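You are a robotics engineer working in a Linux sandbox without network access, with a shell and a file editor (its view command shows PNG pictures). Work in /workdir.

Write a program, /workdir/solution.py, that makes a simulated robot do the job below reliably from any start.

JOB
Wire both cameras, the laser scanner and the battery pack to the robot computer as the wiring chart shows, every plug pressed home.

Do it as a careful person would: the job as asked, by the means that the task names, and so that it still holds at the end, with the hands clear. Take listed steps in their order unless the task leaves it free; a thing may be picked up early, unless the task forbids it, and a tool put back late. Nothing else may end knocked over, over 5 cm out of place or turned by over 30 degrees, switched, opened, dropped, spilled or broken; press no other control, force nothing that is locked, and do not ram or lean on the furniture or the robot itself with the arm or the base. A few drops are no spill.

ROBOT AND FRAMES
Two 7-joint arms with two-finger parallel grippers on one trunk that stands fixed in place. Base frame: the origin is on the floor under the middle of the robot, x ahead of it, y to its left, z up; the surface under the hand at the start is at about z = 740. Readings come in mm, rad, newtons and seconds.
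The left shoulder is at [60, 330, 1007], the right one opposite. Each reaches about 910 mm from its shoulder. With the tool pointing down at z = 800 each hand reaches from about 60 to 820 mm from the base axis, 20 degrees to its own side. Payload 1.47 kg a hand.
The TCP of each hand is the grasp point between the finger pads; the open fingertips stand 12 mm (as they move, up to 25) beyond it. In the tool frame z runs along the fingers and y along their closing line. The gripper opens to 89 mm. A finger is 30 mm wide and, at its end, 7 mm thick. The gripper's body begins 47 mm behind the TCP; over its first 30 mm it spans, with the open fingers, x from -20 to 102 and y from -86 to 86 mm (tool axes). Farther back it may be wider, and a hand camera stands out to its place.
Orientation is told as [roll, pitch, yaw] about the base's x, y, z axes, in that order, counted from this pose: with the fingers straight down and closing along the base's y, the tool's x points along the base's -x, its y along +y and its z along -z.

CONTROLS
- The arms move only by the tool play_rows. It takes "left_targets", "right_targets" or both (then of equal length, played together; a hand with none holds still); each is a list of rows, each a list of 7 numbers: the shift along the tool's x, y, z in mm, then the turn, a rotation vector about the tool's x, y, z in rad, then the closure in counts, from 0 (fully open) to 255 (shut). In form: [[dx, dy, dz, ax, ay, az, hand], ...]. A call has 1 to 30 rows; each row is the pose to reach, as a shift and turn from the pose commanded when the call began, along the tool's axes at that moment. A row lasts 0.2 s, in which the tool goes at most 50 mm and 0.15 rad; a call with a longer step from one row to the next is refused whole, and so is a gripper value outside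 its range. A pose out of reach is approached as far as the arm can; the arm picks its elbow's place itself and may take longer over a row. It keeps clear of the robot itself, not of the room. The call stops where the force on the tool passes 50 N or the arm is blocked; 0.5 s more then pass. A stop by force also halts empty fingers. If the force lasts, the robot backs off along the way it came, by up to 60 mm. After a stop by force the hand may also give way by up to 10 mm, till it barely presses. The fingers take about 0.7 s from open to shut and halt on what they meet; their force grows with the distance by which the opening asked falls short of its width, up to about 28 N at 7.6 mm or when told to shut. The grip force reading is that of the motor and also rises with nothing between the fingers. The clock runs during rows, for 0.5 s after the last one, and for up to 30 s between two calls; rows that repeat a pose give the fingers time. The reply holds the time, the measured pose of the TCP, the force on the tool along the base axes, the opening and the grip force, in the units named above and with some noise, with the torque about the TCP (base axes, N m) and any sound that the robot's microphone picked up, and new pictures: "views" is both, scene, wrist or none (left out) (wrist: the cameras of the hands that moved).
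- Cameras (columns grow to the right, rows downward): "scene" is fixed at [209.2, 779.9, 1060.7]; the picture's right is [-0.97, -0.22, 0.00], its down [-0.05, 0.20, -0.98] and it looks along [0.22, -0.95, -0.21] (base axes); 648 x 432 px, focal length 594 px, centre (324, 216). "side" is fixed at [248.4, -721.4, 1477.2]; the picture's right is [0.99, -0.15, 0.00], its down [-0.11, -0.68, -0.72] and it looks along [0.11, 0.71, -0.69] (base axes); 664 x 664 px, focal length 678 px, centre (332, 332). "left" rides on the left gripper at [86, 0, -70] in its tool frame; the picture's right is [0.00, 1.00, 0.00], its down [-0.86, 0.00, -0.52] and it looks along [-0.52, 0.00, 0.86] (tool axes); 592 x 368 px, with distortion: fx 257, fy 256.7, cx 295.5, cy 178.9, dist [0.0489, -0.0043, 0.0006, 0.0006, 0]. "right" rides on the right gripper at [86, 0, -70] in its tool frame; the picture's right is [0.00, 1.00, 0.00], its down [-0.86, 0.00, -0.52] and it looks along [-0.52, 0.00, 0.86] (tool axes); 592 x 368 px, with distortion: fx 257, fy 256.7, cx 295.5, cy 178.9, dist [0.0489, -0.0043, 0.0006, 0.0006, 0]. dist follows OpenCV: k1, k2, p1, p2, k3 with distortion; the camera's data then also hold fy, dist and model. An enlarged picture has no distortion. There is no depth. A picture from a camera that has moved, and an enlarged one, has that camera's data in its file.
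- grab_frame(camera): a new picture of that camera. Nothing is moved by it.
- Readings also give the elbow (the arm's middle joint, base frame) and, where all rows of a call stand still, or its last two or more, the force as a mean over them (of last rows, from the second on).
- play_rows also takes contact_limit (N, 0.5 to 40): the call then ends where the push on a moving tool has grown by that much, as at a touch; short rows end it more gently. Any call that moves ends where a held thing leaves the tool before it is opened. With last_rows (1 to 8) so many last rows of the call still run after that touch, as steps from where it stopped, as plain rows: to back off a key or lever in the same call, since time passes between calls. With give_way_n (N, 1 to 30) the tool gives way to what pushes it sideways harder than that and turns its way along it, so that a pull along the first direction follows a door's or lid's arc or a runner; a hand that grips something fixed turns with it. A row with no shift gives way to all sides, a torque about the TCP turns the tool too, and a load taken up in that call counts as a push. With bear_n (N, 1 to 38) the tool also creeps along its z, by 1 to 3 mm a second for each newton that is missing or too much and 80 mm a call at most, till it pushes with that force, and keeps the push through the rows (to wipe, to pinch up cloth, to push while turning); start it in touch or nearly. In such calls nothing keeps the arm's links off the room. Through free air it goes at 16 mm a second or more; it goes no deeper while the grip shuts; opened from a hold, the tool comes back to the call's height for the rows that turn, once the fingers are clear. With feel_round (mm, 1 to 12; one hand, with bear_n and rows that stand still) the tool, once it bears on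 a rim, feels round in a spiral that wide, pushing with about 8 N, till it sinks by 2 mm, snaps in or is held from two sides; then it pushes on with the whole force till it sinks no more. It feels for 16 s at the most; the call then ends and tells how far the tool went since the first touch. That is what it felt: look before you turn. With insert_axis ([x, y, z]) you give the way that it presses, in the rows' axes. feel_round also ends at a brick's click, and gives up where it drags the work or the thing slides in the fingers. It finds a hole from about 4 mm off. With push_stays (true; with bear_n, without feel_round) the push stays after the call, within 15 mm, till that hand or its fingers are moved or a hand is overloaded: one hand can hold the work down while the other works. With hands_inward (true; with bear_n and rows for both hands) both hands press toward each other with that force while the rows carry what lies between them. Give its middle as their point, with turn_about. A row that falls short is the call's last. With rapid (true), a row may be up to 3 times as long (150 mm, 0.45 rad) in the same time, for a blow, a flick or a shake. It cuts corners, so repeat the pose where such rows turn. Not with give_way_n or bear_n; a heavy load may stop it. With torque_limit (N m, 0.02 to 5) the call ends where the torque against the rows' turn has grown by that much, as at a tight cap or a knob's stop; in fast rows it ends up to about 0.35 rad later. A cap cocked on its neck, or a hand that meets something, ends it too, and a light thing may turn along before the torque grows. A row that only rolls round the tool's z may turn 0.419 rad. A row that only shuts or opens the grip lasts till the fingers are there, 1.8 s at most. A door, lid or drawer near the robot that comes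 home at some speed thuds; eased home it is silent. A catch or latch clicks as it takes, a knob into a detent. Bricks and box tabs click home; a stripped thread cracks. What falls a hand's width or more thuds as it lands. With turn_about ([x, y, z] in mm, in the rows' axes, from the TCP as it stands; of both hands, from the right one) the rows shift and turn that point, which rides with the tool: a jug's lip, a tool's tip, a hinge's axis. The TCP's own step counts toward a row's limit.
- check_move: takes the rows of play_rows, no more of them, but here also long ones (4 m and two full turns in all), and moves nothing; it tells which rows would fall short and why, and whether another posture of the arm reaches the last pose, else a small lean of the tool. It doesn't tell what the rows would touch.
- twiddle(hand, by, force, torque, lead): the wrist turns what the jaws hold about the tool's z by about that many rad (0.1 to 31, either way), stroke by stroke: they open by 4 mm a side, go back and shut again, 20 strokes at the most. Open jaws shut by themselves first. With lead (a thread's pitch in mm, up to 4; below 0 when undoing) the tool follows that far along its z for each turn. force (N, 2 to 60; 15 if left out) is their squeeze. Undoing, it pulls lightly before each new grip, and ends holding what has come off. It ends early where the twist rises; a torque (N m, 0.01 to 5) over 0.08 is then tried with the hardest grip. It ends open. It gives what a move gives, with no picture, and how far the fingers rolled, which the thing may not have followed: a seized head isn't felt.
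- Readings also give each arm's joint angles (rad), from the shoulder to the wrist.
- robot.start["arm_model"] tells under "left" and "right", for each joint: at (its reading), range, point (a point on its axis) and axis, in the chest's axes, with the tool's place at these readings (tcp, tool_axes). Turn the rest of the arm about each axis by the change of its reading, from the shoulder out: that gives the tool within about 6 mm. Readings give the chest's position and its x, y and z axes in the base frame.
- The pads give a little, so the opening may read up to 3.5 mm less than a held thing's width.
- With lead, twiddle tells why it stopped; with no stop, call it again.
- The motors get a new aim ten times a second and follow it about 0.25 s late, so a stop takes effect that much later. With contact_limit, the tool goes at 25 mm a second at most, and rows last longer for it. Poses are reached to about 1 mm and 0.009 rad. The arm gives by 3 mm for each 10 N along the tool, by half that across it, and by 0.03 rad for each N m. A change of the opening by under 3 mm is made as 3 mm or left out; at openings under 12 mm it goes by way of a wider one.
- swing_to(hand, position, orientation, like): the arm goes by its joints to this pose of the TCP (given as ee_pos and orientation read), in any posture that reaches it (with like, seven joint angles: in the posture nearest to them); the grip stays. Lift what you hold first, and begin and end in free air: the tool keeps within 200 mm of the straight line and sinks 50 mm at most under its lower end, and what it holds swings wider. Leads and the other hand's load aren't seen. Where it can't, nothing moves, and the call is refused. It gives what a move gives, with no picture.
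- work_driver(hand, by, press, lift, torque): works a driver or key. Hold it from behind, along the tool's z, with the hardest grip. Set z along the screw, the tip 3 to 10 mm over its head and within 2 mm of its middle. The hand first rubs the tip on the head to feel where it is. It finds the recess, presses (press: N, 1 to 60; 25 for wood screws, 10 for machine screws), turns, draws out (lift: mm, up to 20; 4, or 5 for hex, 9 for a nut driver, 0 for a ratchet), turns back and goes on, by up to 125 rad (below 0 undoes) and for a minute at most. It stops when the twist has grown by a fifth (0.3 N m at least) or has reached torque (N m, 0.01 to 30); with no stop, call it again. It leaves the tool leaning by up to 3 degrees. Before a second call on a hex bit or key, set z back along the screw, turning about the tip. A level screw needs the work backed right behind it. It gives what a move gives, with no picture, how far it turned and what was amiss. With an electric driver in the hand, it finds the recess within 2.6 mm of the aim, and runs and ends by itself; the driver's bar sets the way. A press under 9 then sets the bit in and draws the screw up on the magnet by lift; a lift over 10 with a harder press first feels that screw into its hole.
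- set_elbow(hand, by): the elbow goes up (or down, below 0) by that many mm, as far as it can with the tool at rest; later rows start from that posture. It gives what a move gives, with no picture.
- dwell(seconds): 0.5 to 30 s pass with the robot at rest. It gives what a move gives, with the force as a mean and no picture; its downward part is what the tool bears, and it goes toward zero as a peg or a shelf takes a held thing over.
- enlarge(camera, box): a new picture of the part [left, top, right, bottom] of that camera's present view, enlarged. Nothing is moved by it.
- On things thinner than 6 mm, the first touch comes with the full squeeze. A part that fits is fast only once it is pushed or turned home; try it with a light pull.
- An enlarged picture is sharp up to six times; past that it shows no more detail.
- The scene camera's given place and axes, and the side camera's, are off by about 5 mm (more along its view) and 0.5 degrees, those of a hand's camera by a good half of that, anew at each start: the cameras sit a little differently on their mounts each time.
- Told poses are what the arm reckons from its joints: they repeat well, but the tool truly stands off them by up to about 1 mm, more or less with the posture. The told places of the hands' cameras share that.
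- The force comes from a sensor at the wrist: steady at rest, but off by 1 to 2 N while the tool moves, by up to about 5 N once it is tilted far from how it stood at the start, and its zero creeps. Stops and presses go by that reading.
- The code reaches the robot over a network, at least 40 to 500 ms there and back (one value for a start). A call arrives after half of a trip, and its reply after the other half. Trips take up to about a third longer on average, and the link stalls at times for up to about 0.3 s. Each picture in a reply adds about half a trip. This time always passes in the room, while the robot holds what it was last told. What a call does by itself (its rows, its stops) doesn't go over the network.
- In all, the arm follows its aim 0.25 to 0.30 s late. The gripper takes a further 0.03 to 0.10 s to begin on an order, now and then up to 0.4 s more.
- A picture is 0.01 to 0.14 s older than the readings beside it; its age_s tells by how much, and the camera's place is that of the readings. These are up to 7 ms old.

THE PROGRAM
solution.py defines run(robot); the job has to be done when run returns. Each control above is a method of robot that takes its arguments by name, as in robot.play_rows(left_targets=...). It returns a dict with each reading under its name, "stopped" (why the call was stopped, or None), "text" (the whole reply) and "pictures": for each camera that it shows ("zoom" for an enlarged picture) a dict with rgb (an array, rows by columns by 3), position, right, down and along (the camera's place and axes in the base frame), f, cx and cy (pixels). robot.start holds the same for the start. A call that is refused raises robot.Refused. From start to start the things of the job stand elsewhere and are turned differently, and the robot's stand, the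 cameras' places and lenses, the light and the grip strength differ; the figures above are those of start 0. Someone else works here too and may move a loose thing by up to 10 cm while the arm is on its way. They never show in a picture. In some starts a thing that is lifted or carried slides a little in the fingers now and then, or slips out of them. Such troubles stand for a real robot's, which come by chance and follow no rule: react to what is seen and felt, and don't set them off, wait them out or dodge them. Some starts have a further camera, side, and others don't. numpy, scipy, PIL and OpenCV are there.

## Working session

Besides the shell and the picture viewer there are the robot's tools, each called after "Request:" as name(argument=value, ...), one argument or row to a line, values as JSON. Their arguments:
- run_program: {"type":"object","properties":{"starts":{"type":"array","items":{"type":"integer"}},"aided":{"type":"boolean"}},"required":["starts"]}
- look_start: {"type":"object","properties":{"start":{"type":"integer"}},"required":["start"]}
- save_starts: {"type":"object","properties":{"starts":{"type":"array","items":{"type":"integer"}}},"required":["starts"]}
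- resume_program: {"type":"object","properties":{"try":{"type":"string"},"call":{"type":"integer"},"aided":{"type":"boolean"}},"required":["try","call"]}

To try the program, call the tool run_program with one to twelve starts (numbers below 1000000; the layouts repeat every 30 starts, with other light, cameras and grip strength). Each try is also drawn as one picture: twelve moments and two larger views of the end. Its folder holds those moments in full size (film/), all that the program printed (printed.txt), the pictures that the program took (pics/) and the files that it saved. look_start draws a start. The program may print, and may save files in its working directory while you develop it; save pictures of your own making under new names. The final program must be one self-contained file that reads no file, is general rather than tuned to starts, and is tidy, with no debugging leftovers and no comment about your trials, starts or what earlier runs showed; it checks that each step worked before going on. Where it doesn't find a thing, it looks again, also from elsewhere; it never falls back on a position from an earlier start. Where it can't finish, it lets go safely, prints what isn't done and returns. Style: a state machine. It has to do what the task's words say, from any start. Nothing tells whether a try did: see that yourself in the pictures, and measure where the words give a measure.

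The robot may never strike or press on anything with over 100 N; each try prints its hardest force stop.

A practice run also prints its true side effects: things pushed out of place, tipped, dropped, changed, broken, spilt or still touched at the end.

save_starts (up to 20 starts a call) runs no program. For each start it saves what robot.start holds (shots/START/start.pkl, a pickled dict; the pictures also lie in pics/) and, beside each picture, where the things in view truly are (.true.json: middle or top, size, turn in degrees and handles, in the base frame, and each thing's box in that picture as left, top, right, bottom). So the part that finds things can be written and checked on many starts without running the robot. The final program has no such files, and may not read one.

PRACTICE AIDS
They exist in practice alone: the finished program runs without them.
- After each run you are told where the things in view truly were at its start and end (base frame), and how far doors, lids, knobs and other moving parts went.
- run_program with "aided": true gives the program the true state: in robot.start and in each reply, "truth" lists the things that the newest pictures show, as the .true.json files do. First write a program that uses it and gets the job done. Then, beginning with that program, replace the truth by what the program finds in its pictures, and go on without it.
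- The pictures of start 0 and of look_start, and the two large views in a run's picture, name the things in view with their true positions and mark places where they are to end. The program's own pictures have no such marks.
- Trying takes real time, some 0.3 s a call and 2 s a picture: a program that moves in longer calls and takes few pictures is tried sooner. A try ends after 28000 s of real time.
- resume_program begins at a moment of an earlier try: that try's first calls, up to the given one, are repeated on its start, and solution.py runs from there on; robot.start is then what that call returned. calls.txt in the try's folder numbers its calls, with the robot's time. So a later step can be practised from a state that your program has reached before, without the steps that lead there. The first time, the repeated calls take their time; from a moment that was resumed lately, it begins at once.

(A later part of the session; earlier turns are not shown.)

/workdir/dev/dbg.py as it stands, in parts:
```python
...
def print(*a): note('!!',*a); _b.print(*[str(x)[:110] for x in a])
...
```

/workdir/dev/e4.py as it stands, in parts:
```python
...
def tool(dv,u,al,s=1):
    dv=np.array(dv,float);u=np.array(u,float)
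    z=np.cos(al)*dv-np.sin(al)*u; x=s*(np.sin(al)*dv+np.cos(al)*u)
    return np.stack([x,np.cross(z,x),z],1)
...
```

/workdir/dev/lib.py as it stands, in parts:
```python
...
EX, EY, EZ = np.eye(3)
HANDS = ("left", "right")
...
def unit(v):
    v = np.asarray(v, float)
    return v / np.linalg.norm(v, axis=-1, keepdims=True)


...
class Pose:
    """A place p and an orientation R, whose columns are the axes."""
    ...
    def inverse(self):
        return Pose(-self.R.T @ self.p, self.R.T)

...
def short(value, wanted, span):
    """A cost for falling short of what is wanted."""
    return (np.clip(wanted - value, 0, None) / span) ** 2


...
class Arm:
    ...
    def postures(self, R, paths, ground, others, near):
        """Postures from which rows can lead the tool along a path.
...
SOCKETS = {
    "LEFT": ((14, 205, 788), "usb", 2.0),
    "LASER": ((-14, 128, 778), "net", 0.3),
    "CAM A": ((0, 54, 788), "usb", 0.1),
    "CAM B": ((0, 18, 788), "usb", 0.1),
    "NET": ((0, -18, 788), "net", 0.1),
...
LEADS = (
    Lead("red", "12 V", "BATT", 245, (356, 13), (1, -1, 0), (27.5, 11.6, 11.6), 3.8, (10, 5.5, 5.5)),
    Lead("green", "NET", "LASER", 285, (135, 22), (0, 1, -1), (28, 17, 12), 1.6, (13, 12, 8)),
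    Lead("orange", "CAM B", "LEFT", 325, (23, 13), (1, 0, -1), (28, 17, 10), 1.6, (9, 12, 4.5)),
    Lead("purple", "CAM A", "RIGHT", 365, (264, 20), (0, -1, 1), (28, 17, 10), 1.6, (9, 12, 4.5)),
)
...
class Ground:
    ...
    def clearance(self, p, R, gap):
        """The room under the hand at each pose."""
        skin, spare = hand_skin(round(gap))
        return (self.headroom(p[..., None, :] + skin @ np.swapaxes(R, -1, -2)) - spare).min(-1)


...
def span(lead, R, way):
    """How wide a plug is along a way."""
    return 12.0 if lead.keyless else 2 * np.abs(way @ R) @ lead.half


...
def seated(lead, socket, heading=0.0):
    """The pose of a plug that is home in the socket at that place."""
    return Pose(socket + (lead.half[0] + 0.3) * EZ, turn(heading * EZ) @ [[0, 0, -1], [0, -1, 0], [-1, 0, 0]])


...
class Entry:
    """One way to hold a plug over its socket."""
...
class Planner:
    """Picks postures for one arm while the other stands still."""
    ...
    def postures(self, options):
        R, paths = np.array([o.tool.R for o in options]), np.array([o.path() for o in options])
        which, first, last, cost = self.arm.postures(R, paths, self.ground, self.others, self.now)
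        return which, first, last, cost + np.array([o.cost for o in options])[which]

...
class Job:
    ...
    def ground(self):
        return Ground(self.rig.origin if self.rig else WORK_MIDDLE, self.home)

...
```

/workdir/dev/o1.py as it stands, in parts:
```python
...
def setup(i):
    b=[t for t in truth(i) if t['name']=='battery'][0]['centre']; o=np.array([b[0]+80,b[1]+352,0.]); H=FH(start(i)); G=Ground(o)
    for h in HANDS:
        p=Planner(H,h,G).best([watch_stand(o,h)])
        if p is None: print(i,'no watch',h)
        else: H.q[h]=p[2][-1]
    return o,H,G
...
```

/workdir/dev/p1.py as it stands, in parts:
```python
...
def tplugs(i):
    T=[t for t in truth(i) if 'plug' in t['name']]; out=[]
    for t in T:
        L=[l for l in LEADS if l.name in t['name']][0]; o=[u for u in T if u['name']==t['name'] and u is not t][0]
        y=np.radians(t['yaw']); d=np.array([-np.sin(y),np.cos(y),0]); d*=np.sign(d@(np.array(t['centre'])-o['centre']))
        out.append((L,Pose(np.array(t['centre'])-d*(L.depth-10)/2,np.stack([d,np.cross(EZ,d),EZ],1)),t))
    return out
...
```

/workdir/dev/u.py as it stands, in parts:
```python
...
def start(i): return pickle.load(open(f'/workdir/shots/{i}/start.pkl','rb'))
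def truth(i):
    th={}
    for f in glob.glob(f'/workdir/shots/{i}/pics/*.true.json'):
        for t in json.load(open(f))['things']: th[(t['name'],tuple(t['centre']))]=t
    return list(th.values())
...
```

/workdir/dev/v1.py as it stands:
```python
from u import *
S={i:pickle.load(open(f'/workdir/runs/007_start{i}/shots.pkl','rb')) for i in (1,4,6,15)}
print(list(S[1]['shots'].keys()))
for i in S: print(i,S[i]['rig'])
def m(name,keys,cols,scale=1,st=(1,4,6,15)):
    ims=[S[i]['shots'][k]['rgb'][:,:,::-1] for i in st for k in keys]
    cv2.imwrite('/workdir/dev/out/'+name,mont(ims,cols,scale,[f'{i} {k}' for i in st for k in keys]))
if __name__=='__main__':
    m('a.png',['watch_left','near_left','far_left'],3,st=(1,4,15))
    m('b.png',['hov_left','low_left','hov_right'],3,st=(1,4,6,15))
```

View /workdir/start0/pics/000_side.png

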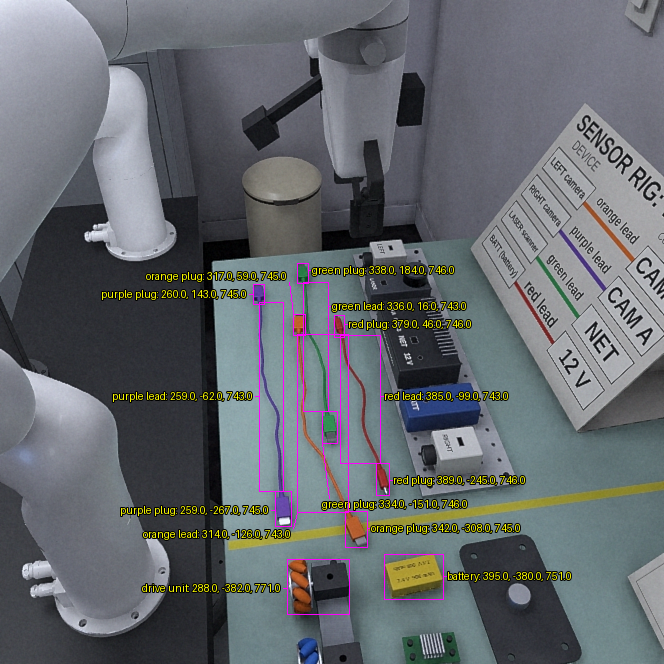

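```bash
cd /workdir && ls runs runs/009_start9 | head -120; grep -v '^    #' runs/009_start9/log.txt | cut -c1-220; cat dev/u.py dev/mont.py dev/o1.py
```

```text
runs:
003_start6
004_start0
005_start0
006_start0
007_start1
007_start15
007_start4
007_start6
008_start0
009_start24
009_start9

runs/009_start9:
calls.txt
d001_far.jpg
d002_far.jpg
d003_far.jpg
d004_far.jpg
d005_close.jpg
d006_held.jpg
d007_held.jpg
d008_held.jpg
d009_seated.jpg
d010_far.jpg
d011_far.jpg
d012_far.jpg
d013_far.jpg
d014_far.jpg
d015_far.jpg
d016_close.jpg
d017_held.jpg
d018_held.jpg
d019_held.jpg
d020_held.jpg
d021_far.jpg
d022_far.jpg
d023_far.jpg
d024_far.jpg
d025_far.jpg
d026_far.jpg
d027_close.jpg
d028_held.jpg
d029_held.jpg
d030_seated.jpg
d031_far.jpg
d032_far.jpg
d033_far.jpg
d034_far.jpg
d035_close.jpg
d036_held.jpg
d037_held.jpg
d038_seated.jpg
d039_far.jpg
d040_far.jpg
d041_far.jpg
d042_far.jpg
d043_far.jpg
d044_far.jpg
film
film.png
log.txt
pics
printed.txt
solution.py
!! real start 12:07:15
 sockets 8 origin [471.   22.6   0. ] [array([ 0.1, -0. ,  0.4]), array([0., 0., 0.])]
 sockets 8 origin [473.4  23.1   0. ] [array([0.4, 1.1, 0.8]), array([-0.4, -1. , -3. ])]
 sockets 4 origin [473.4  23.5  -0.2] [array([0.8, 1.9, 0.8]), array([-0.2, -1.1, -2.5])]
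 sockets 4 origin [474.3  22.5  -0.4] [array([-0.4,  2.3,  1.6]), array([-0.3,  0.1, -3.5])]
 plug red p[-78.4 -89.4 745.8] d[   2 -100    1] roll0 [0.96, 0.97]
 plug red p[-85.9 202.7 746. ] d[ -1 100  -3] roll1 [0.98, 0.91]
TASK red 12 V right cost2.3 p[-6.  -0.  30.1] lean45.0 yaw-0.0 roll0.5 q[-0.   0.5  1.1  2.1  0.1  0.2 -0.9] cpu2.0
 close p[-83.8 202.4 740.5] d[ -3 100   0] roll5 cost11.5 p[-4.6 -0.  33.4] lean55.0 yaw-0.0 roll4.9 [[0.82, 0.69, 0.42]]
 held p[-0.4  1.5 31. ] lean55.8 yaw0.9 roll6.5 gap 11.6 [0.65]
 sockets 1 origin [475.4  22.2  -0.2] [array([-0.7,  3.2,  2.2]), array([-0.7,  1. , -3. ])]
 held p[-3.  -0.1 33.9] lean39.1 yaw0.5 roll24.6 gap 11.6 [0.67]
 PRESS red 12 V align nose-socket [-0.7  0.4 10.6]
 held p[-2.8  0.2 31.8] lean60.8 yaw0.8 roll20.0 gap 11.6 [0.5]
 PRESS red 12 V release nose-socket [ 7.1 -0.6 -9. ]
 seated 12 V [ 0.2  0.4 -0.1] [0.91]
 plug red p[ -59.4 -158.7  748.5] d[-97   8 -22] roll6 [0.96, 0.96]
TASK red NONE cpu0.3
 plug green p[-128.8  199.8  745.8] d[  4 100   0] roll0 [0.99, 0.86]
 plug green p[-120.9 -131.6  745.9] d[   1 -100    0] roll1 [0.97, 0.96]
TASK green LASER right cost0.5 p[-8.  -0.  27.1] lean35.0 yaw-0.0 roll-0.0 q[ 1.3  0.2 -0.2  2.1  1.8  0.5 -2.1] cpu2.1
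 close p[-128.5  200.6  744.9] d[  3 100   2] roll2 cost2.9 p[-9.9 -0.  28.4] lean35.0 yaw-0.0 roll-0.0 [[0.93, 0.7, 0.83]]
 held p[-10.    1.4  28.8] lean28.6 yaw1.4 roll1.0 gap 17.2 [0.71]
 sockets 1 origin [475.5  22.3  -0.1] [array([-0.5,  3.3,  2.1]), array([-0.6,  1. , -3. ])]
 held p[-10.   -0.3  30.2] lean49.4 yaw0.7 roll1.3 gap 17.2 [0.58]
 PRESS green LASER align nose-socket [-2.1  0.1 13.1]
 held p[-11.   -0.4  29.2] lean45.5 yaw-0.4 roll-0.3 gap 17.2 [0.64]
 PRESS green LASER align nose-socket [ 3.3 -0.4 12.2]
 held p[-11.   -0.4  27.3] lean50.7 yaw0.5 roll-0.5 gap 17.2 [0.68]
!! press: the green plug does not go into LASER
!! recover: swing_to was refused: it found no way there; nothing moved
 plug red p[ -59.4 -159.   748.2] d[-97   8 -21] roll9 [0.96, 0.97]
TASK red NONE cpu0.3
 plug green p[-114.9 -109.1  745.7] d[-47 -88   0] roll179 [0.99, 0.97]
 plug green p[-104.4  194.3  746.1] d[-81  59  -4] roll5 [0.86, 0.92]
TASK green NET left cost7.8 p[-3.9  0.  31.9] lean55.0 yaw0.0 roll-0.0 q[ 2.5 -0.7 -1.6  2.2 -0.2  0.7 -1.1] cpu1.5
 close p[-112.9 -107.   743.1] d[-48 -87   9] roll175 cost15.5 p[-2.1  0.  33.3] lean63.0 yaw0.0 roll-10.0 [[0.58, 0.9, 0.26], [0.88, 0.18], [0.93, 0.09]]
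 held p[ 0.2 -1.3 31.9] lean60.5 yaw1.1 roll-0.0 gap 17.2 [0.78]
 sockets 1 origin [475.   22.3  -0.1] [array([-0.6,  2.9,  1.8]), array([-0.6,  0.7, -3.2])]
 held p[ 1.4 -0.5 32.9] lean58.5 yaw0.9 roll-1.3 gap 17.2 [0.62]
 PRESS green NET release nose-socket [  8.4   0.6 -17. ]
 seated NET [ 0.9  0.2 -0.5] [0.91]
 plug red p[ -59.5 -159.1  748.3] d[-97   8 -21] roll9 [0.96, 0.97]
TASK red NONE cpu0.3
 plug green p[-83.8 168.2 752.8] d[-95 -11 -29] roll38 [0.99, 0.95]
TASK green LASER left cost0.8 p[-4.4  0.  28.2] lean45.0 yaw0.0 roll10.0 q[ 1.7 -0.8 -1.5  2.2 -0.2  1.4 -2.8] cpu1.2
 close p[-82.5 168.  753.5] d[-95 -11 -28] roll38 cost0.8 p[-3.9  0.  27.6] lean45.0 yaw0.0 roll10.0 [[0.95, 0.39, 0.83]]
 held p[-5.7 -0.8 30.5] lean43.2 yaw0.5 roll-0.8 gap 17.2 [0.76]
 sockets 1 origin [474.8  22.2  -0.1] [array([-0.7,  2.9,  1.7]), array([-0.7,  0.7, -3.3])]
 held p[-4.9 -0.9 31.1] lean46.1 yaw0.7 roll0.0 gap 17.2 [0.7]
 PRESS green LASER release nose-socket [  8.3   0.9 -14. ]
 seated LASER [-1.3  0.5 -0.4] [0.98]
 plug red p[ -59.4 -159.1  748.5] d[-97   8 -22] roll6 [0.96, 0.96]
TASK red NONE cpu0.3
 plug purple p[-220.7  121.5  744.9] d[  1 100   0] roll0 [0.92, 0.83]
 plug purple p[-149.1 -279.3  745.1] d[-24  58  78] roll105 [0.33, 0.64]
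TASK purple CAM A right cost2.6 p[-8.9 -0.  27.7] lean35.0 yaw-0.0 roll0.0 q[-0.6  0.5  1.6  2.7 -0.3 -0.3 -0.5] cpu1.7
!! OUT OF BUDGET
!! real end 12:14:59 463 cpu 18 {'swing_to': [46, 93.0], 'enlarge': [63, 81.1], 'play_rows': [61, 265.6]}
import sys; sys.path.insert(0,'/workdir/dev')
import json, pickle, glob, cv2, numpy as np
from mont import mont
def load_pic(png):
    d=json.load(open(png.replace('.png','.json')))
    for k in ('position','right','down','along','dist'):
        if k in d: d[k]=np.array(d[k],float)
    d['rgb']=cv2.imread(png)[:,:,::-1].copy()
    return d
def start(i): return pickle.load(open(f'/workdir/shots/{i}/start.pkl','rb'))
def truth(i):
    th={}
    for f in glob.glob(f'/workdir/shots/{i}/pics/*.true.json'):
        for t in json.load(open(f))['things']: th[(t['name'],tuple(t['centre']))]=t
    return list(th.values())
def save(name,rgb): cv2.imwrite('/workdir/dev/out/'+name,rgb[:,:,::-1] if rgb.ndim==3 else rgb)
import sys, cv2, numpy as np
def mont(ims, cols, scale=1.0, labels=None):
    ims=[cv2.resize(i,None,fx=scale,fy=scale,interpolation=cv2.INTER_AREA if scale<1 else cv2.INTER_CUBIC) if scale!=1 else i.copy() for i in ims]
    h=max(i.shape[0] for i in ims); w=max(i.shape[1] for i in ims)
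    rows=(len(ims)+cols-1)//cols
    out=np.zeros((rows*h,cols*w,3),np.uint8)
    for k,i in enumerate(ims):
        if i.ndim==2: i=cv2.cvtColor(i,cv2.COLOR_GRAY2BGR)
        if labels: cv2.putText(i,str(labels[k]),(4,16),0,0.55,(0,255,255),2)
        out[k//cols*h:k//cols*h+i.shape[0],k%cols*w:k%cols*w+i.shape[1]]=i
    return out
if __name__=='__main__':
    out,cols,scale=sys.argv[1],int(sys.argv[2]),float(sys.argv[3])
    fs=sys.argv[4:]
    cv2.imwrite(out,mont([cv2.imread(f) for f in fs],cols,scale,['/'.join(f.split('/')[-3:]).replace('/pics','').replace('.png','') for f in fs]))
from p1 import *
import time
class FH:
    def __init__(s,st): s.arms={h:Arm(st,h) for h in HANDS}; s.q={h:np.array(st[h+'_joint angles']) for h in HANDS}
    def joints(s,h): return s.q[h]
def setup(i):
    b=[t for t in truth(i) if t['name']=='battery'][0]['centre']; o=np.array([b[0]+80,b[1]+352,0.]); H=FH(start(i)); G=Ground(o)
    for h in HANDS:
        p=Planner(H,h,G).best([watch_stand(o,h)])
        if p is None: print(i,'no watch',h)
        else: H.q[h]=p[2][-1]
    return o,H,G
if __name__=='__main__':
  for i in eval(sys.argv[1]):
    o,H,G=setup(i); t=time.time(); row=[]
    for h in HANDS:
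        m=o+788*EZ; p=Planner(H,h,G).best([Stand(looking(m+[x,SIDE[h]*y,z],m+[25,0,0],EX)) for x,z in ((-140,120),(-110,150)) for y in (-30,20,70)]); row.append(p and round(p[0],1))
    for L in LEADS:
        P=min([P for l,P,_ in tplugs(i) if l is L],key=lambda P:P.p[1]*np.sign(SOCKETS[L.device][0][1]))
        op=grasps(L,P,G)[:6]
        for s in (L.port,L.device):
            pl=[Planner(H,h,G).best_grasp(L,P,op,o+SOCKETS[s][0]) for h in HANDS]
            row.append(s+':'+'/'.join('-' if p is None else '%.0f'%p[0] for p in pl))
    print(i,o[:2],*row,round(time.time()-t,1))
```

View /workdir/runs/009_start9/film.png

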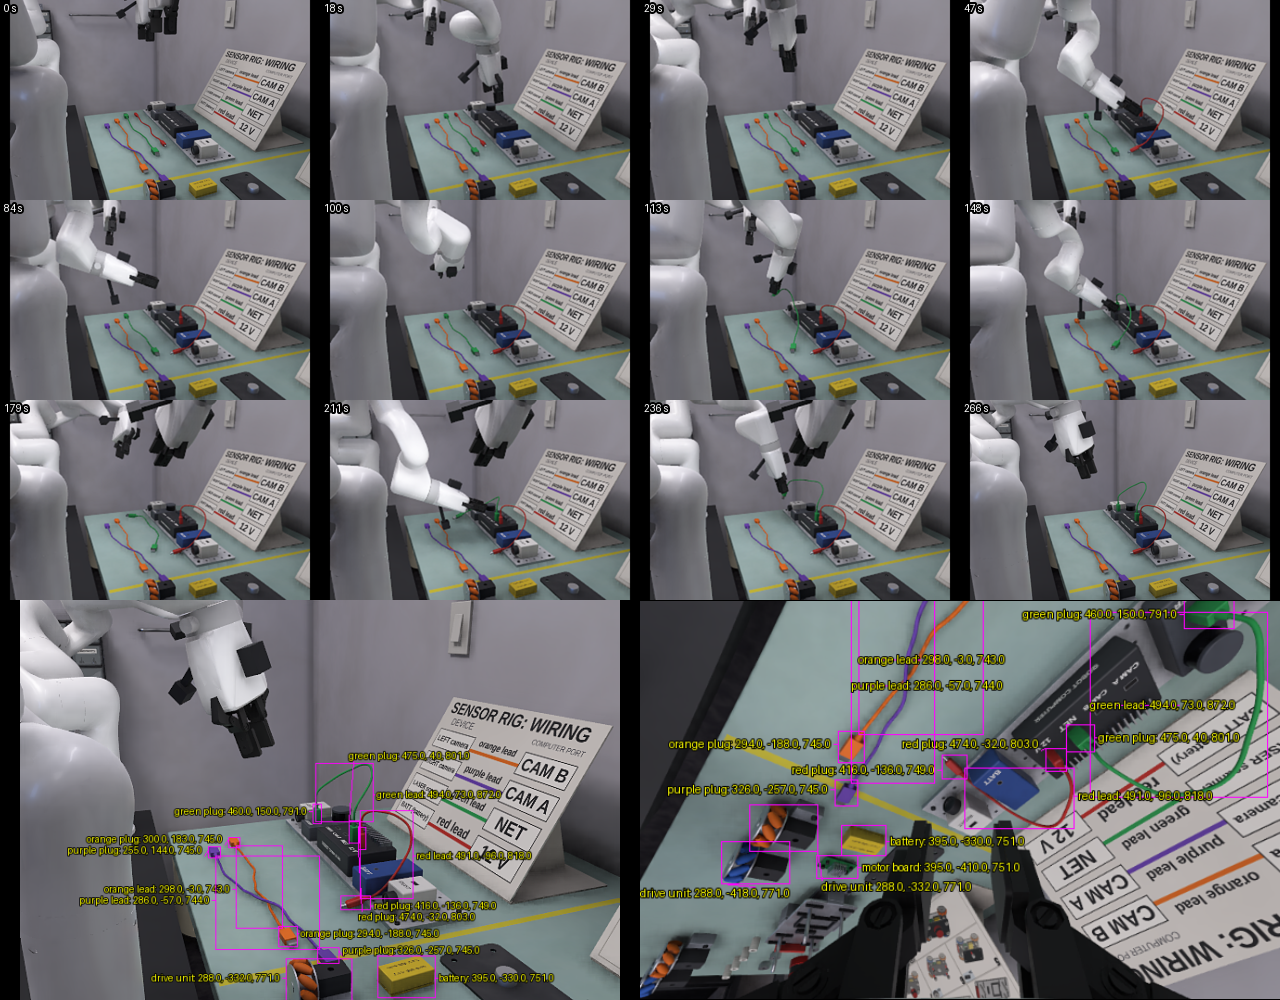

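```bash
cd /workdir && python dev/mont.py dev/out/m.jpg 3 0.9 runs/009_start9/d005_close.jpg runs/009_start9/d006_held.jpg runs/009_start9/d007_held.jpg runs/009_start9/d016_close.jpg runs/009_start9/d017_held.jpg runs/009_start9/d018_held.jpg runs/009_start9/d019_held.jpg runs/009_start9/d029_held.jpg runs/009_start9/d030_seated.jpg; grep -v '^    #' runs/009_start24/log.txt | cut -c1-200
```

```text
!! real start 12:07:15
 sockets 8 origin [474.5 -78.7   0.1] [array([ 0.1, -0. ,  0.6]), array([0., 0., 0.])]
 sockets 8 origin [475.3 -78.5   0. ] [array([0.2, 0.4, 0.7]), array([-0.1, -0.3, -1.6])]
 sockets 4 origin [475.2 -78.5  -0.4] [array([0.5, 1. , 1.1]), array([-0.2, -0.4, -1.4])]
 sockets 4 origin [475.  -78.3  -0.6] [array([0.7, 0.8, 1. ]), array([-0.5, -0.3, -0.9])]
 plug red p[ -76.8 -202.3  745.8] d[ 13 -99   0] roll-1 [0.91, 0.96]
 plug red p[-146.3   79.1  746.6] d[-42  91  -4] roll4 [0.9, 0.97]
TASK red 12 V right cost0.1 p[-4.4 -0.  28.5] lean45.0 yaw-0.0 roll4.5 q[ 1.9 -0.7 -1.3  2.5  0.1  0.7 -1.4] cpu2.2
 close p[-145.4   77.6  746.5] d[-42  91  -4] roll2 cost0.1 p[-4.4 -0.  28.5] lean45.0 yaw-0.0 roll1.6 [[0.92, 0.71, 0.7]]
 held p[-4.3 -0.5 28.5] lean46.8 yaw0.7 roll17.4 gap 11.6 [0.65]
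 sockets 2 origin [473.9 -80.1  -0.1] [array([-1.2,  0.3,  0.7]), array([-2.5, -0.7, -2.2])]
 held p[-3.2 -2.9 29. ] lean34.9 yaw0.0 roll11.2 gap 11.6 [0.7]
 PRESS red 12 V release nose-socket [  1.7  -3.3 -10.1]
 seated 12 V [-0.2 -0.4 -0.3] [0.95]
 plug red p[ -51.9 -191.   753.5] d[-87 -29 -39] roll16 [0.44, 0.96]
TASK red BATT right cost13.4 p[-9.7  0.  33.8] lean45.0 yaw0.0 roll-4.2 q[ 0.3  0.   0.   2.1 -0.2  1.4 -2.8] cpu1.1
  fail shares [[0.9, 0.33, 0.56]]
!! approach: there is no room to take the red plug from here
 plug red p[ -51.7 -191.1  753. ] d[-87 -28 -41] roll17 [0.5, 0.95]
TASK red BATT right cost13.4 p[-9.7  0.  33.8] lean45.0 yaw0.0 roll-3.4 q[ 0.5 -0.  -0.1  2.2 -0.2  1.4 -2.8] cpu1.2
  fail shares [[0.89, 0.27, 0.56]]
!! approach: there is no room to take the red plug from here
 plug red p[ -51.8 -190.8  752.8] d[-86 -28 -42] roll16 [0.59, 0.96]
TASK red BATT right cost11.8 p[-4.6  0.  33.4] lean55.0 yaw0.0 roll-3.6 q[ 1.  -0.2 -0.6  2.3 -0.4  1.3 -2.7] cpu1.2
  fail shares [[0.85, 0.5, 0.53], [0.95, 0.79]]
!! approach: there is no room to take the red plug from here
 plug orange p[-94.5 170.8 745. ] d[14 99  1] roll0 [0.97, 0.94]
 plug orange p[-186.5 -187.6  745.6] d[-15 -99   2] roll0 [0.55, 0.99]
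TASK orange CAM B left cost1.5 p[-8.2  0.  27.2] lean35.0 yaw0.0 roll0.0 q[ 1.   0.3  0.1  2.1  1.7  0.5 -2.1] cpu1.8
 close p[-184.4 -186.9  743.4] d[-15 -99   3] roll-4 cost9.7 p[-11.3   0.   29.4] lean35.0 yaw0.0 roll0.0 [[0.23, 0.32, 0.37], [0.97, 0.06], [0.9, 0.05]]
 held p[-11.2  -1.9  30.5] lean39.2 yaw0.9 roll1.0 gap 17.2 [0.56]
 sockets 1 origin [473.8 -80.2  -0.4] [array([-1.2,  0.2,  0.9]), array([-2.5, -0.9, -2.1])]
 held p[-11.1  -2.3  30. ] lean32.1 yaw0.6 roll-0.5 gap 17.2 [0.82]
 PRESS orange CAM B release nose-socket [  5.6   0.2 -10.8]
 seated CAM B [ 1.8 -0.3 -1.4] [0.98]
 plug orange p[-102.6  188.3  744.8] d[-41  91   1] roll1 [0.97, 0.98]
TASK orange LEFT left cost12.7 p[-8.3 -0.  32. ] lean45.0 yaw-0.0 roll10.0 q[-0.1  0.8  1.3  1.7 -0.8  2.1 -2.8] cpu1.4
 close p[-102.3  189.5  744.1] d[-41  91   0] roll1 cost7.0 p[-3.1 -0.  30.9] lean55.0 yaw-0.0 roll0.0 [[0.94, 0.27, 0.95]]
 held p[-3.3 -1.8 31.4] lean57.7 yaw0.1 roll-2.4 gap 17.2 [0.7]
 sockets 1 origin [474.1 -79.   -0.6] [array([-0. ,  0.2,  0.8]), array([-1.3, -0.9, -1.5])]
 held p[-1.2 -1.1 31.4] lean57.6 yaw0.7 roll-0.6 gap 16.8 [0.61]
 PRESS orange LEFT release nose-socket [ 5.   0.2 -9.7]
 seated LEFT [ 0.2 -0.4 -0.6] [1.0]
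 plug green p[-152.   176.5  746.2] d[12 99  1] roll0 [0.97, 0.85]
 plug green p[-133.  -150.4  746. ] d[  -5 -100    0] roll-0 [0.74, 0.97]
TASK green LASER right cost1.3 p[-5.5 -0.  29.2] lean45.0 yaw-0.0 roll-0.0 q[-0.9  0.5  1.8  2.7  0.  -0.  -0.7] cpu1.8
 close p[-152.5  176.8  747.3] d[13 99 -9] roll-4 cost0.3 p[-4.9 -0.  28.7] lean45.0 yaw-0.0 roll-0.0 [[0.86, 0.77, 0.26]]
 held p[-7.1 -1.7 31.3] lean50.4 yaw-0.9 roll1.4 gap 17.6 [0.81]
 sockets 1 origin [474.1 -79.   -0.7] [array([-0. ,  0.1,  0.8]), array([-1.3, -1. , -1.5])]
 held p[-6.6 -2.  32.9] lean51.7 yaw-0.6 roll1.5 gap 17.6 [0.8]
!! OUT OF BUDGET
!! real end 12:13:09 354 cpu 19 {'swing_to': [53, 103.7], 'enlarge': [62, 77.3], 'play_rows': [55, 148.3]}
```

View /workdir/dev/out/m.jpg

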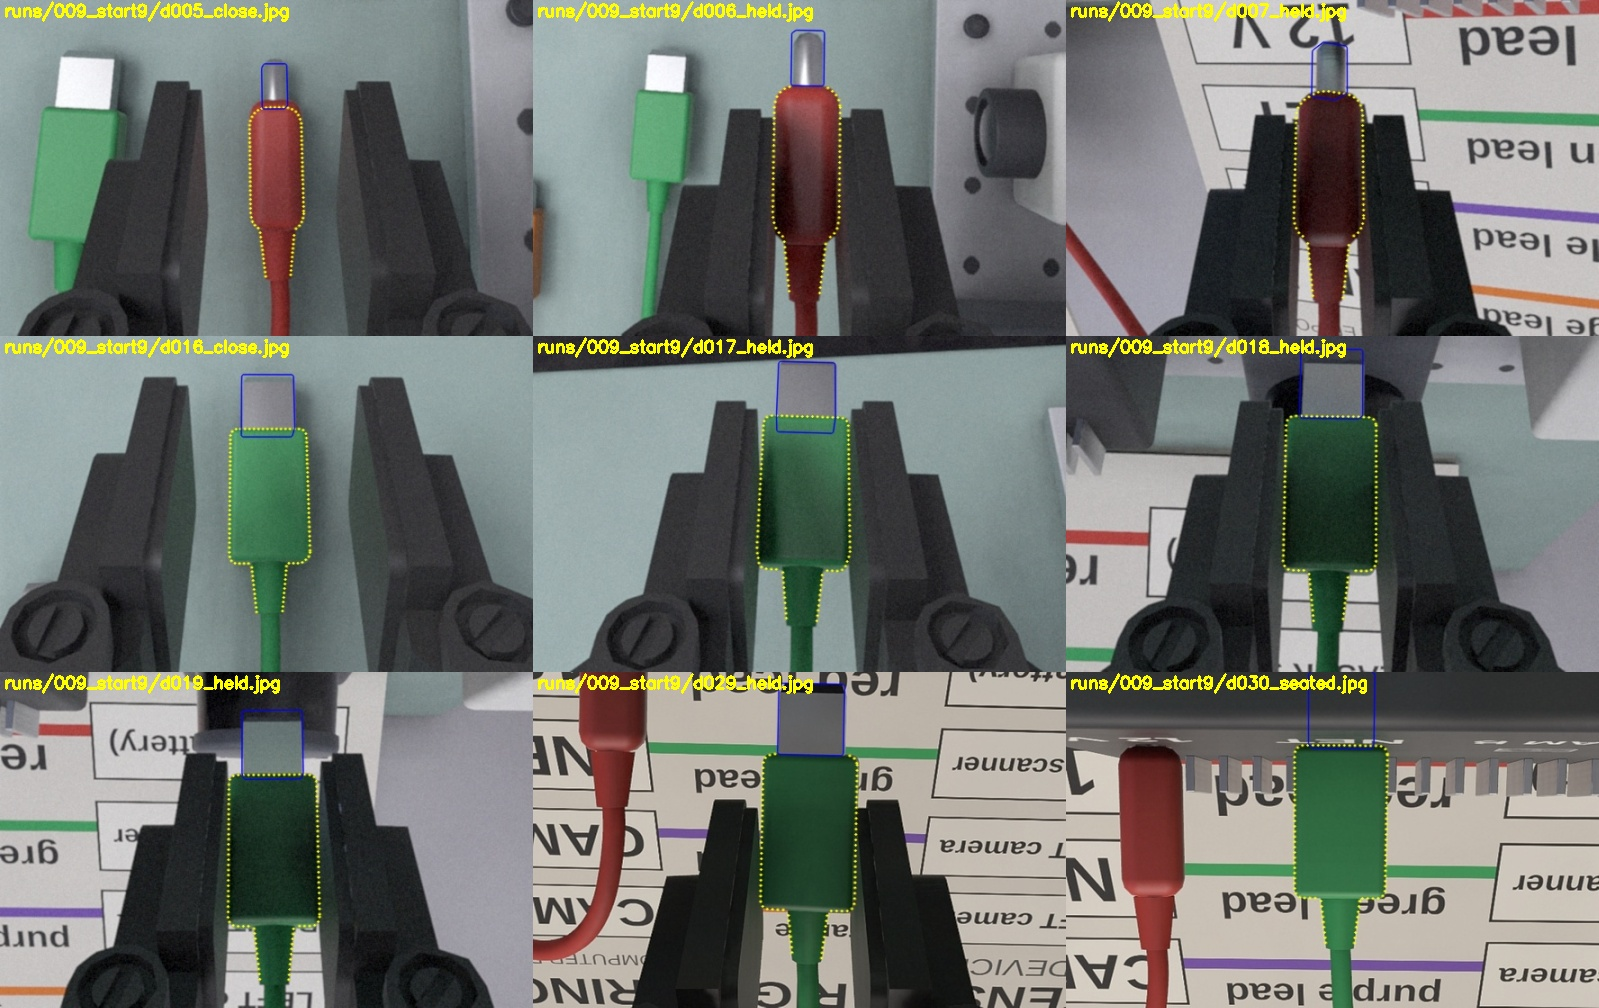

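```bash
cd /workdir/dev && cat p1.py | head -40; python - <<'E'
from p1 import *
np.set_printoptions(precision=0,suppress=True,linewidth=220)
for i in range(30):
    b=[t for t in truth(i) if t['name']=='battery'][0]['centre']; o=np.array([b[0]+80,b[1]+352,0.])
    st=start(i); s=f"{i:2d} o{o[:2]} sc{np.array(st['pictures']['scene']['position'])-o} "
    for L in LEADS:
        ps=sorted([P for l,P,_ in tplugs(i) if l is L],key=lambda P:P.p[1])
        s+=' '+L.name[0]+':'+''.join('(%d,%d)'%tuple((P.p-o)[:2]) for P in ps)
    print(s)
E
```

```text
from v1 import *
exec(open('lib.py').read())
np.set_printoptions(precision=2,suppress=True,linewidth=200)
cal=pickle.load(open('out/cal.pkl','rb'))
def cview(i,k):
    p=S[i]['shots'][k]; m=cal['m'][cal['st'].index(i),HANDS.index(p['hand'])]
    return View(p,Pose(m[:3],turn(m[3:])))
def tplugs(i):
    T=[t for t in truth(i) if 'plug' in t['name']]; out=[]
    for t in T:
        L=[l for l in LEADS if l.name in t['name']][0]; o=[u for u in T if u['name']==t['name'] and u is not t][0]
        y=np.radians(t['yaw']); d=np.array([-np.sin(y),np.cos(y),0]); d*=np.sign(d@(np.array(t['centre'])-o['centre']))
        out.append((L,Pose(np.array(t['centre'])-d*(L.depth-10)/2,np.stack([d,np.cross(EZ,d),EZ],1)),t))
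    return out
def draw(v,L,P,half=34,size=260):
    c=v.project(P.p); s=v.scale(P.p); k=size/(2*half*s)
    M=np.array([[k,0,size/2-k*c[0]],[0,k,size/2-k*c[1]]]); im=cv2.warpAffine(v.rgb,M,(size,size),flags=cv2.INTER_CUBIC)
    if im.mean()<60: im=np.clip(im*2.0,0,255).astype(np.uint8)
    im=im[:,:,::-1].copy()
    pts,_=outline(v,L,P)
    for q in v.project(pts)*k+M[:,2]: cv2.circle(im,tuple(np.round(q*8).astype(int)),5,(0,255,255),-1,cv2.LINE_AA,3)
    cv2.polylines(im,[np.round((hull(v,P.apply(L.tip))[1]*k+M[:,2])*8).astype(np.int32)],True,(255,0,0),1,cv2.LINE_AA,3)
    return im
if __name__=='__main__':
  ims=[];lab=[]
  for i in S:
    for L,P,t in tplugs(i):
        ks=[k for k in S[i]['shots'] if k.split('_')[0] in('near','far','prez','pre','plug0','plug1','plug2')]
        vs=[(k,cview(i,k)) for k in ks]; vs=[(k,v) for k,v in vs if v.scale(P.p)>1.2 and v.shows(v.project(P.p),25*v.scale(P.p))]
        if len(vs)<2: continue
        Q,sh=fit_plug([v for k,v in vs],L,P)
        e=P.inverse()*Q
        print(i,L.name,t['size'],'d',e.p,np.degrees(turn_vector(e.R)),'z',Q.p[2].round(1),sh)
        if i==4:
            for k,v in vs:
                if v.scale(P.p)>2.5: ims.append(draw(v,L,Q,size=330)); lab.append(k)
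  cv2.imwrite('out/a.png',mont(ims[:15],5,1,lab))
['watch_left', 'near_left', 'far_left', 'fing_left', 'watch_right', 'near_right', 'far_right', 'fing_right', 'plug0_left', 'plug0_right', 'plug1_left', 'plug1_right', 'plug2_left', 'plug2_right', 'pre_left', 'prez_left', 'hov_left', 'other_left', 'low_left', 'dev0_left', 'dev1_left', 'top_left', 'pre_right', 'prez_right', 'hov_right', 'other_right', 'low_right', 'dev0_right', 'dev1_right', 'top_right']
1 [475. 120.   0.]
4 [625.  70.   0.]
6 [525.  70.   0.]
15 [525. -80.   0.]
 0 o[475. -28.] sc[-266.  808. 1061.]  r:(-86,-217)(-96,74) g:(-140,-121)(-137,210) o:(-132,-280)(-157,87) p:(-216,-239)(-215,171)
 1 o[475. 122.] sc[-138.  841. 1125.]  r:(-78,-172)(-85,119) g:(-126,-215)(-133,116) o:(-203,-200)(-179,171) p:(-239,-195)(-239,216)
 2 o[475.  22.] sc[-272. -826. 1171.]  r:(-68,-243)(-128,42) g:(-128,-153)(-170,175) o:(-120,-286)(-207,75) p:(-251,-177)(-214,232)
 3 o[475. -78.] sc[-446. -792. 1095.]  r:(-97,-202)(-99,90) g:(-95,-126)(-109,204) o:(-173,-271)(-199,96) p:(-207,-191)(-181,214)
 4 o[625.  72.] sc[-219. -874. 1080.]  r:(-75,-95)(-77,197) g:(-92,-161)(-134,167) o:(-188,-177)(-200,194) p:(-236,-261)(-247,150)
 5 o[625.  72.] sc[-368. -826. 1111.]  r:(-118,-76)(-107,213) g:(-144,-147)(-153,184) o:(-111,-272)(-133,96) p:(-233,-237)(-240,173)
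 6 o[525.  72.] sc[-254.  723. 1268.]  r:(-212,-59)(-95,185) g:(-125,-227)(-168,95) o:(-185,-205)(-187,166) p:(-215,-285)(-226,126)
 7 o[625.  22.] sc[-594. -678. 1216.]  r:(-78,-65)(-100,226) g:(-97,-232)(-143,96) o:(-169,-269)(-198,101) p:(-250,-245)(-229,165)
 8 o[525. 122.] sc[-493.  753. 1084.]  r:(-93,-202)(-103,89) g:(-151,-100)(-121,229) o:(-202,-160)(-190,211) p:(-242,-268)(-256,143)
 9 o[475.  22.] sc[-369. -831. 1126.]  r:(-78,-89)(-86,203) g:(-121,-131)(-129,200) o:(-180,-210)(-175,161) p:(-148,-279)(-220,122)
10 o[625. -28.] sc[-407.  746. 1166.]  r:(-86,-158)(-73,134) g:(-154,-152)(-159,178) o:(-187,-233)(-198,137) p:(-236,-254)(-264,156)
11 o[575.  72.] sc[-557.  691. 1111.]  r:(-95,-243)(-93,48) g:(-131,-119)(-168,209) o:(-151,-239)(-182,131) p:(-252,-224)(-224,186)
12 o[475. 122.] sc[-290.  816. 1207.]  r:(-101,-212)(-108,79) g:(-163,-181)(-106,144) o:(-261,-109)(-100,220) p:(-209,-217)(-180,192)
13 o[525.  22.] sc[-438.  731. 1122.]  r:(-90,-171)(-67,120) g:(-148,-218)(-126,112) o:(-251,-279)(-164,74) p:(-180,-189)(-252,211)
14 o[575. 122.] sc[-463.  804. 1185.]  r:(-70,-248)(-110,41) g:(-146,-166)(-115,164) o:(-198,-166)(-173,204) p:(-207,-260)(-246,149)
15 o[525. -78.] sc[-314.  782. 1194.]  r:(-101,-213)(-96,79) g:(-205,-210)(-139,106) o:(-166,-152)(-176,218) p:(-247,-266)(-216,144)
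16 o[575.  22.] sc[-484.  745. 1121.]  r:(-103,-130)(-70,159) g:(-145,-99)(-187,229) o:(-127,-272)(-195,93) p:(-232,-201)(-262,209)
17 o[575. 122.] sc[-583.  705. 1140.]  r:(-161,-99)(-105,187) g:(-125,-253)(-146,77) o:(-178,-170)(-189,201) p:(-225,-181)(-224,230)
18 o[475.  22.] sc[-430.  794. 1108.]  r:(-90,-115)(-85,176) g:(-153,-252)(-117,76) o:(-190,-218)(-180,153) p:(-225,-183)(-208,228)
19 o[575. -28.] sc[-382. -822. 1108.]  r:(-117,-101)(-85,189) g:(-166,-147)(-158,182) o:(-123,-267)(-180,98) p:(-213,-260)(-220,151)
20 o[575. -28.] sc[-360.  798. 1053.]  r:(-81,-128)(-73,163) g:(-132,-104)(-183,223) o:(-147,-240)(-222,122) p:(-241,-259)(-260,152)
21 o[475.  72.] sc[-248.  776. 1162.]  r:(-68,-151)(-86,140) g:(-137,-127)(-153,203) o:(-132,-255)(-186,113) p:(-180,-287)(-247,119)
22 o[625.  22.] sc[-635. -689. 1107.]  r:(-66,-254)(-79,37) g:(-121,-131)(-155,198) o:(-217,-270)(-192,100) p:(-254,-180)(-250,231)
23 o[625.  22.] sc[-572.  742. 1062.]  r:(-72,-75)(-92,215) g:(-158,-256)(-168,74) o:(-203,-180)(-191,191) p:(-252,-179)(-258,232)
24 o[475. -78.] sc[-313.  765. 1174.]  r:(-76,-201)(-146,79) g:(-132,-149)(-151,176) o:(-186,-187)(-93,171) p:(-208,-252)(-242,158)
25 o[475.  72.] sc[-417.  729. 1061.]  r:(-104,-163)(-81,128) g:(-140,-138)(-144,193) o:(-181,-198)(-201,173) p:(-262,-300)(-261,111)
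26 o[525. -28.] sc[-378. -746. 1276.]  r:(-98,-117)(-97,174) g:(-101,-211)(-147,117) o:(-181,-222)(-197,148) p:(-236,-190)(-227,221)
27 o[625. 122.] sc[-693.  599. 1222.]  r:(-81,-134)(-66,157) g:(-165,-184)(-116,141) o:(-117,-252)(-220,105) p:(-214,-186)(-246,224)
28 o[525.  72.] sc[-392. -806. 1274.]  r:(-94,-109)(-73,182) g:(-197,-179)(-145,144) o:(-150,-261)(-214,104) p:(-231,-225)(-258,185)
29 o[575.  22.] sc[-550.  687. 1087.]  r:(-106,-185)(-103,106) g:(-155,-105)(-106,222) o:(-232,-270)(-165,94) p:(-150,-269)(-251,127)
```

```bash
cd /workdir && grep -n -A22 'TASK orange CAM B' runs/009_start24/log.txt | cut -c1-330
```

```text
83:TASK orange CAM B left cost1.5 p[-8.2  0.  27.2] lean35.0 yaw0.0 roll0.0 q[ 1.   0.3  0.1  2.1  1.7  0.5 -2.1] cpu1.8
84-    #92 play_ l t110 p[ 315.8  208.4 1062.7] q[ 1.  -1.  -0.8  2.5  0.1  1.4 -2.8] F[0. 0. 0.] gap26.8  left joints allow a turn about the tool's z of: [1.222, -6.283]
85-    #93 swing l t112 p[303.  -20.4 996.4] q[ 1.  -0.4 -0.3  2.6  1.   0.7 -2.7] F[0. 0. 0.] gap26.8  
86-    #94 swing l t114 p[ 290.3 -249.6  930.2] q[ 1.   0.3  0.1  2.   1.7  0.5 -2.1] F[0. 0. 0.] gap26.8  
87-    #95 play_ l t116 p[ 290.1 -249.2  799.6] q[ 1.   0.6  0.1  2.   2.   0.5 -2.5] F[-0.  0. -0.] gap26.8  left joints allow a turn about the tool's z of: [0.524, -6.283]
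88- close p[-184.4 -186.9  743.4] d[-15 -99   3] roll-4 cost9.7 p[-11.3   0.   29.4] lean35.0 yaw0.0 roll0.0 [[0.23, 0.32, 0.37], [0.97, 0.06], [0.9, 0.05]]
89-    #98 play_ l t118 p[ 294.7 -249.   782.9] q[ 1.   0.6  0.1  2.   2.   0.6 -2.5] F[0. 0. 0.] gap26.8  left joints allow a turn about the tool's z of: [0.698, -6.283]
90-    #99 play_ l t119 p[ 294.3 -248.8  768.7] q[ 1.   0.6  0.1  1.9  2.   0.6 -2.5] F[0. 0. 0.] gap26.8  left joints allow a turn about the tool's z of: [0.524, -6.283]
91-    #100 play_ l t121 p[ 294.4 -248.7  768.9] q[ 1.   0.6  0.1  1.9  2.   0.6 -2.5] F[0. 0. 1.] gap17.2  left joints allow a turn about the tool's z of: [0.524, -6.283]
92-    #101 play_ l t123 p[ 293.4 -248.5  874.5] q[ 1.   0.4  0.1  2.   1.8  0.5 -2.2] F[-0.  0. -0.] gap17.2  left joints allow a turn about the tool's z of: [0.873, -5.236]
93- held p[-11.2  -1.9  30.5] lean39.2 yaw0.9 roll1.0 gap 17.2 [0.56]
94-    #103 swing l t125 p[ 322.3 -202.5  879.1] q[ 0.9  0.4  0.1  2.   1.   0.7 -1.9] F[ 0. -0. -0.] gap17.2  
95-    #104 swing l t127 p[ 352.6 -155.2  881.9] q[ 0.9  0.3  0.1  1.9  0.3  0.7 -1.7] F[ 0.  0. -0.] gap17.2  
96-    #105 swing l t129 p[ 381.  -108.5  885.6] q[ 0.9  0.2  0.1  2.  -0.3  0.7 -1.6] F[ 0.  0. -0.] gap17.2  
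97-    #106 swing l t130 p[411.  -61.9 888.9] q[ 1.   0.1 -0.1  2.3 -1.1  0.6 -1.3] F[ 0.  0. -0.] gap17.2  
98- sockets 1 origin [473.8 -80.2  -0.4] [array([-1.2,  0.2,  0.9]), array([-2.5, -0.9, -2.1])]
99-    #108 play_ l t132 p[445.6 -60.1 842.6] q[ 0.9  0.3 -0.   2.2 -1.3  0.5 -1.1] F[-0.  0. -0.] gap17.2  left joints allow a turn about the tool's z of: [1.92, -4.189]
100- held p[-11.1  -2.3  30. ] lean32.1 yaw0.6 roll-0.5 gap 17.2 [0.82]
101-    #110 play_ l t134 p[448.3 -59.7 833.8] q[ 0.8  0.3  0.   2.2 -1.   0.5 -1.4] F[0. 0. 0.] gap17.2  left joints allow a turn about the tool's z of: [1.745, -5.934]
102-    #111 play_ l t142 p[450.4 -59.8 816.8] q[ 0.9  0.4 -0.   2.2 -1.2  0.5 -1.2] F[-0.  0.  0.] gap17.2 stopped in row 5 (left hand): it sank and bears again, or is held from two sides; the commanded pose is now the measured one left joints allow a turn about the tool's z of: [1.92, -5.934] | the left tool went since the fir
103- PRESS orange CAM B release nose-socket [  5.6   0.2 -10.8]
104-    #112 play_ l t143 p[450.3 -59.8 816.8] q[ 0.9  0.4 -0.   2.2 -1.2  0.5 -1.2] F[0. 0. 0.] gap26.0  left joints allow a turn about the tool's z of: [1.92, -5.934]
105-    #113 play_ l t145 p[406.1 -59.7 855.9] q[ 0.9  0.2  0.   2.3 -1.1  0.6 -1.2] F[0. 0. 0.] gap26.0  left joints allow a turn about the tool's z of: [1.745, -4.189]
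```

```bash
cd /workdir/dev && cat > o2.py <<'E'
from o1 import *
def heldpose(L,s,lean):
    R=np.array([[s*np.sin(lean),0,np.cos(lean)],[0,-s,0],[s*np.cos(lean),0,-np.sin(lean)]])
    ahead=L.half[0]-2.5-30*np.sin(lean)
    p=np.array([ahead,0,-L.half[2]+1.2])-R@np.array([-15.*s,0,25])
    return Pose(p,R).inverse()
def ents(lead,held,socket,ground):
    found=[]
    for heading in np.arange(0,2*np.pi,np.pi/(6 if lead.keyless else 1)):
        e=Entry(heading,seated(lead,socket,heading)*held.inverse(),0)
        away=-unit(e.tool.R[:,2]*[1,1,0]); home=e.tool.p
        P=np.array([home+35*away+70*EZ,home+25*EZ,home,home+45*away+40*EZ,home+60*away+100*EZ])
        e.path=(lambda P=P:P)
        path=P+5*EZ; way=np.vstack([np.linspace(a,b,5) for a,b in zip(path,path[1:])])
        room=ground.clearance(way,e.tool.R,span(lead,held.R,EY)+4).min()
        if room>0 and away[0]<0.5: e.cost=short(room,5,3); found.append(e)
    return found
for i in (0,1,3,4,10,15,27):
    o,H,G=setup(i); print('layout',i,o)
    for L in LEADS:
      for sk in (L.port,L.device):
        row=[]
        for s,lean in ((1,35),(1,45),(1,55),(1,63),(-1,55),(-1,65),(-1,75),(-1,85)):
            op=ents(L,heldpose(L,s,np.radians(lean)),o+SOCKETS[sk][0],G); c=[]
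            for h in HANDS:
                if not op: c.append('x'); continue
                w,f,l,cost=Planner(H,h,G).postures(op); c.append('%.0f'%cost.min() if len(cost) else '-')
            row.append('%6s'%'/'.join(c))
        print('%6s'%sk,*row)
E
python o2.py 2>&1 | tail -64
```

```text
15 [525. -80.   0.]
layout 0 [475. -28.   0.]
  12 V    0/0    0/0    0/0    0/0    0/0    0/0    0/0    0/4
  BATT    0/0    0/0    0/0    2/2    0/0    0/0    0/1    1/4
   NET    0/0    0/0    0/0    0/0    0/0    0/0    0/0    0/1
 LASER    1/0    1/0    3/0    x/x    1/0    2/0    5/0    9/2
 CAM B    0/0    0/0    0/0    0/0    0/0    0/0    0/0    0/0
  LEFT    3/-   6/10    8/4    6/1    1/4    1/1   11/1    -/2
 CAM A    0/0    0/0    0/0    0/0    0/0    0/0    0/0    0/0
 RIGHT    -/3  10/10    4/5   3/11    4/7   3/11   5/14    5/-
layout 1 [475. 122.   0.]
  12 V    0/0    0/0    0/0    0/0    0/0    0/0    0/0    4/0
  BATT    0/0    0/0    0/0    2/2    0/0    0/0    0/0    1/1
   NET    1/0    1/0    3/0    3/0    1/0    2/0    5/0    7/0
 LASER    9/1   11/1   13/6    x/x    -/6   -/14    -/-    -/9
 CAM B    2/0    3/0    7/0    8/0    0/0    2/0   12/0    -/1
  LEFT   13/-   13/-    -/9    -/-    -/9    -/-    -/-    -/-
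 CAM A    5/0    9/0    9/0   10/0    1/0    2/0   12/1    -/2
 RIGHT    -/0   10/0    4/0    1/1    4/0    1/1    1/2    1/4
layout 3 [475. -78.   0.]
  12 V    0/0    0/0    0/0    0/0    0/0    0/0    0/0    1/-
  BATT    0/0    0/0    0/0    2/2    0/0    0/0    0/3    1/6
   NET    0/1    0/1    0/2    0/3    0/0    0/2    0/4    0/6
 LASER    0/0    0/0    0/0    x/x    0/0    0/0    1/0    2/2
 CAM B    0/1    0/0    0/0    0/0    0/0    0/0    0/1    0/3
  LEFT    0/-   2/10    4/4    4/1    0/4    1/1    6/1   10/1
 CAM A    0/0    0/0    0/0    0/0    0/0    0/0    0/0    0/0
 RIGHT   -/10   11/5   4/10   10/-   4/13   11/-    -/-   13/-
layout 4 [625.  72.   0.]
  12 V    0/0    0/0    0/0    0/0    0/0    0/0    0/0    0/0
  BATT    0/0    0/0    0/0    2/2    0/0    0/0    0/0    1/1
   NET    0/0    0/0    0/0    0/0    0/0    0/0    0/0    0/0
 LASER    1/2    2/1    1/2    x/x    1/2    1/2    3/4    6/8
 CAM B    0/0    0/0    0/0    0/0    0/0    0/0    0/0    0/1
  LEFT    4/-    2/-    1/-    3/-    0/-    2/-   10/-    -/-
 CAM A    0/0    0/0    1/0    0/0    0/0    0/0    0/1    0/2
 RIGHT    -/1   10/0    4/1    1/0    4/0    1/0    1/0    2/0
layout 10 [625. -28.   0.]
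  12 V    0/0    0/0    0/0    0/0    0/0    0/0    0/0    1/0
  BATT    0/0    0/0    0/0    2/2    0/0    0/0    0/0    3/1
   NET    0/0    0/0    0/0    0/0    0/0    0/0    0/0    0/0
 LASER    0/0    0/0    0/0    x/x    0/0    0/0    0/0    2/3
 CAM B    0/0    0/0    0/0    0/0    0/0    0/0    0/0    0/0
  LEFT    0/-   1/10    1/4    0/1    1/4    0/2    1/3    1/5
 CAM A    0/0    0/0    0/0    0/0    0/0    0/0    0/0    0/0
 RIGHT    -/2   12/0    5/1    5/0    5/1    5/1    7/3   10/8
layout 15 [525. -78.   0.]
  12 V    0/0    0/0    0/0    0/0    0/0    0/0    0/0    1/7
  BATT    0/0    0/0    0/0    2/2    0/0    0/0    0/0    1/2
   NET    0/0    0/0    0/0    0/0    0/0    0/0    0/1    0/2
 LASER    0/0    0/0    0/0    x/x    0/0    0/0    0/0    2/2
 CAM B    0/0    0/0    0/0    0/0    0/0    0/0    0/0    0/0
  LEFT    0/-   0/10    0/4    0/1    0/4    0/1    2/1    5/1
 CAM A    0/0    0/0    0/0    0/0    0/0    0/0    0/0    0/0
 RIGHT   -/10   12/5    5/3    5/7    5/3    6/-    8/-   12/-
layout 27 [625. 122.   0.]
  12 V    0/0    0/0    0/0    0/0    0/0    0/0    0/0    0/0
  BATT    0/0    0/0    0/0    2/2    0/0    0/0    0/0    1/1
   NET    0/0    0/0    0/0    0/0    0/0    0/0    0/0    0/1
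 LASER    1/9    0/6    1/5    x/x    1/5    5/6    5/8  13/14
 CAM B    0/0    1/0    1/0    0/0    1/0    0/0    0/1    0/2
  LEFT    0/-    1/-    2/-    3/-    1/-    3/-    -/-   11/-
 CAM A    1/1    2/1    0/1    0/1    1/1    0/1    1/2    2/4
 RIGHT    -/0   10/0    4/0    1/0    4/0    1/0    1/0    1/0
```

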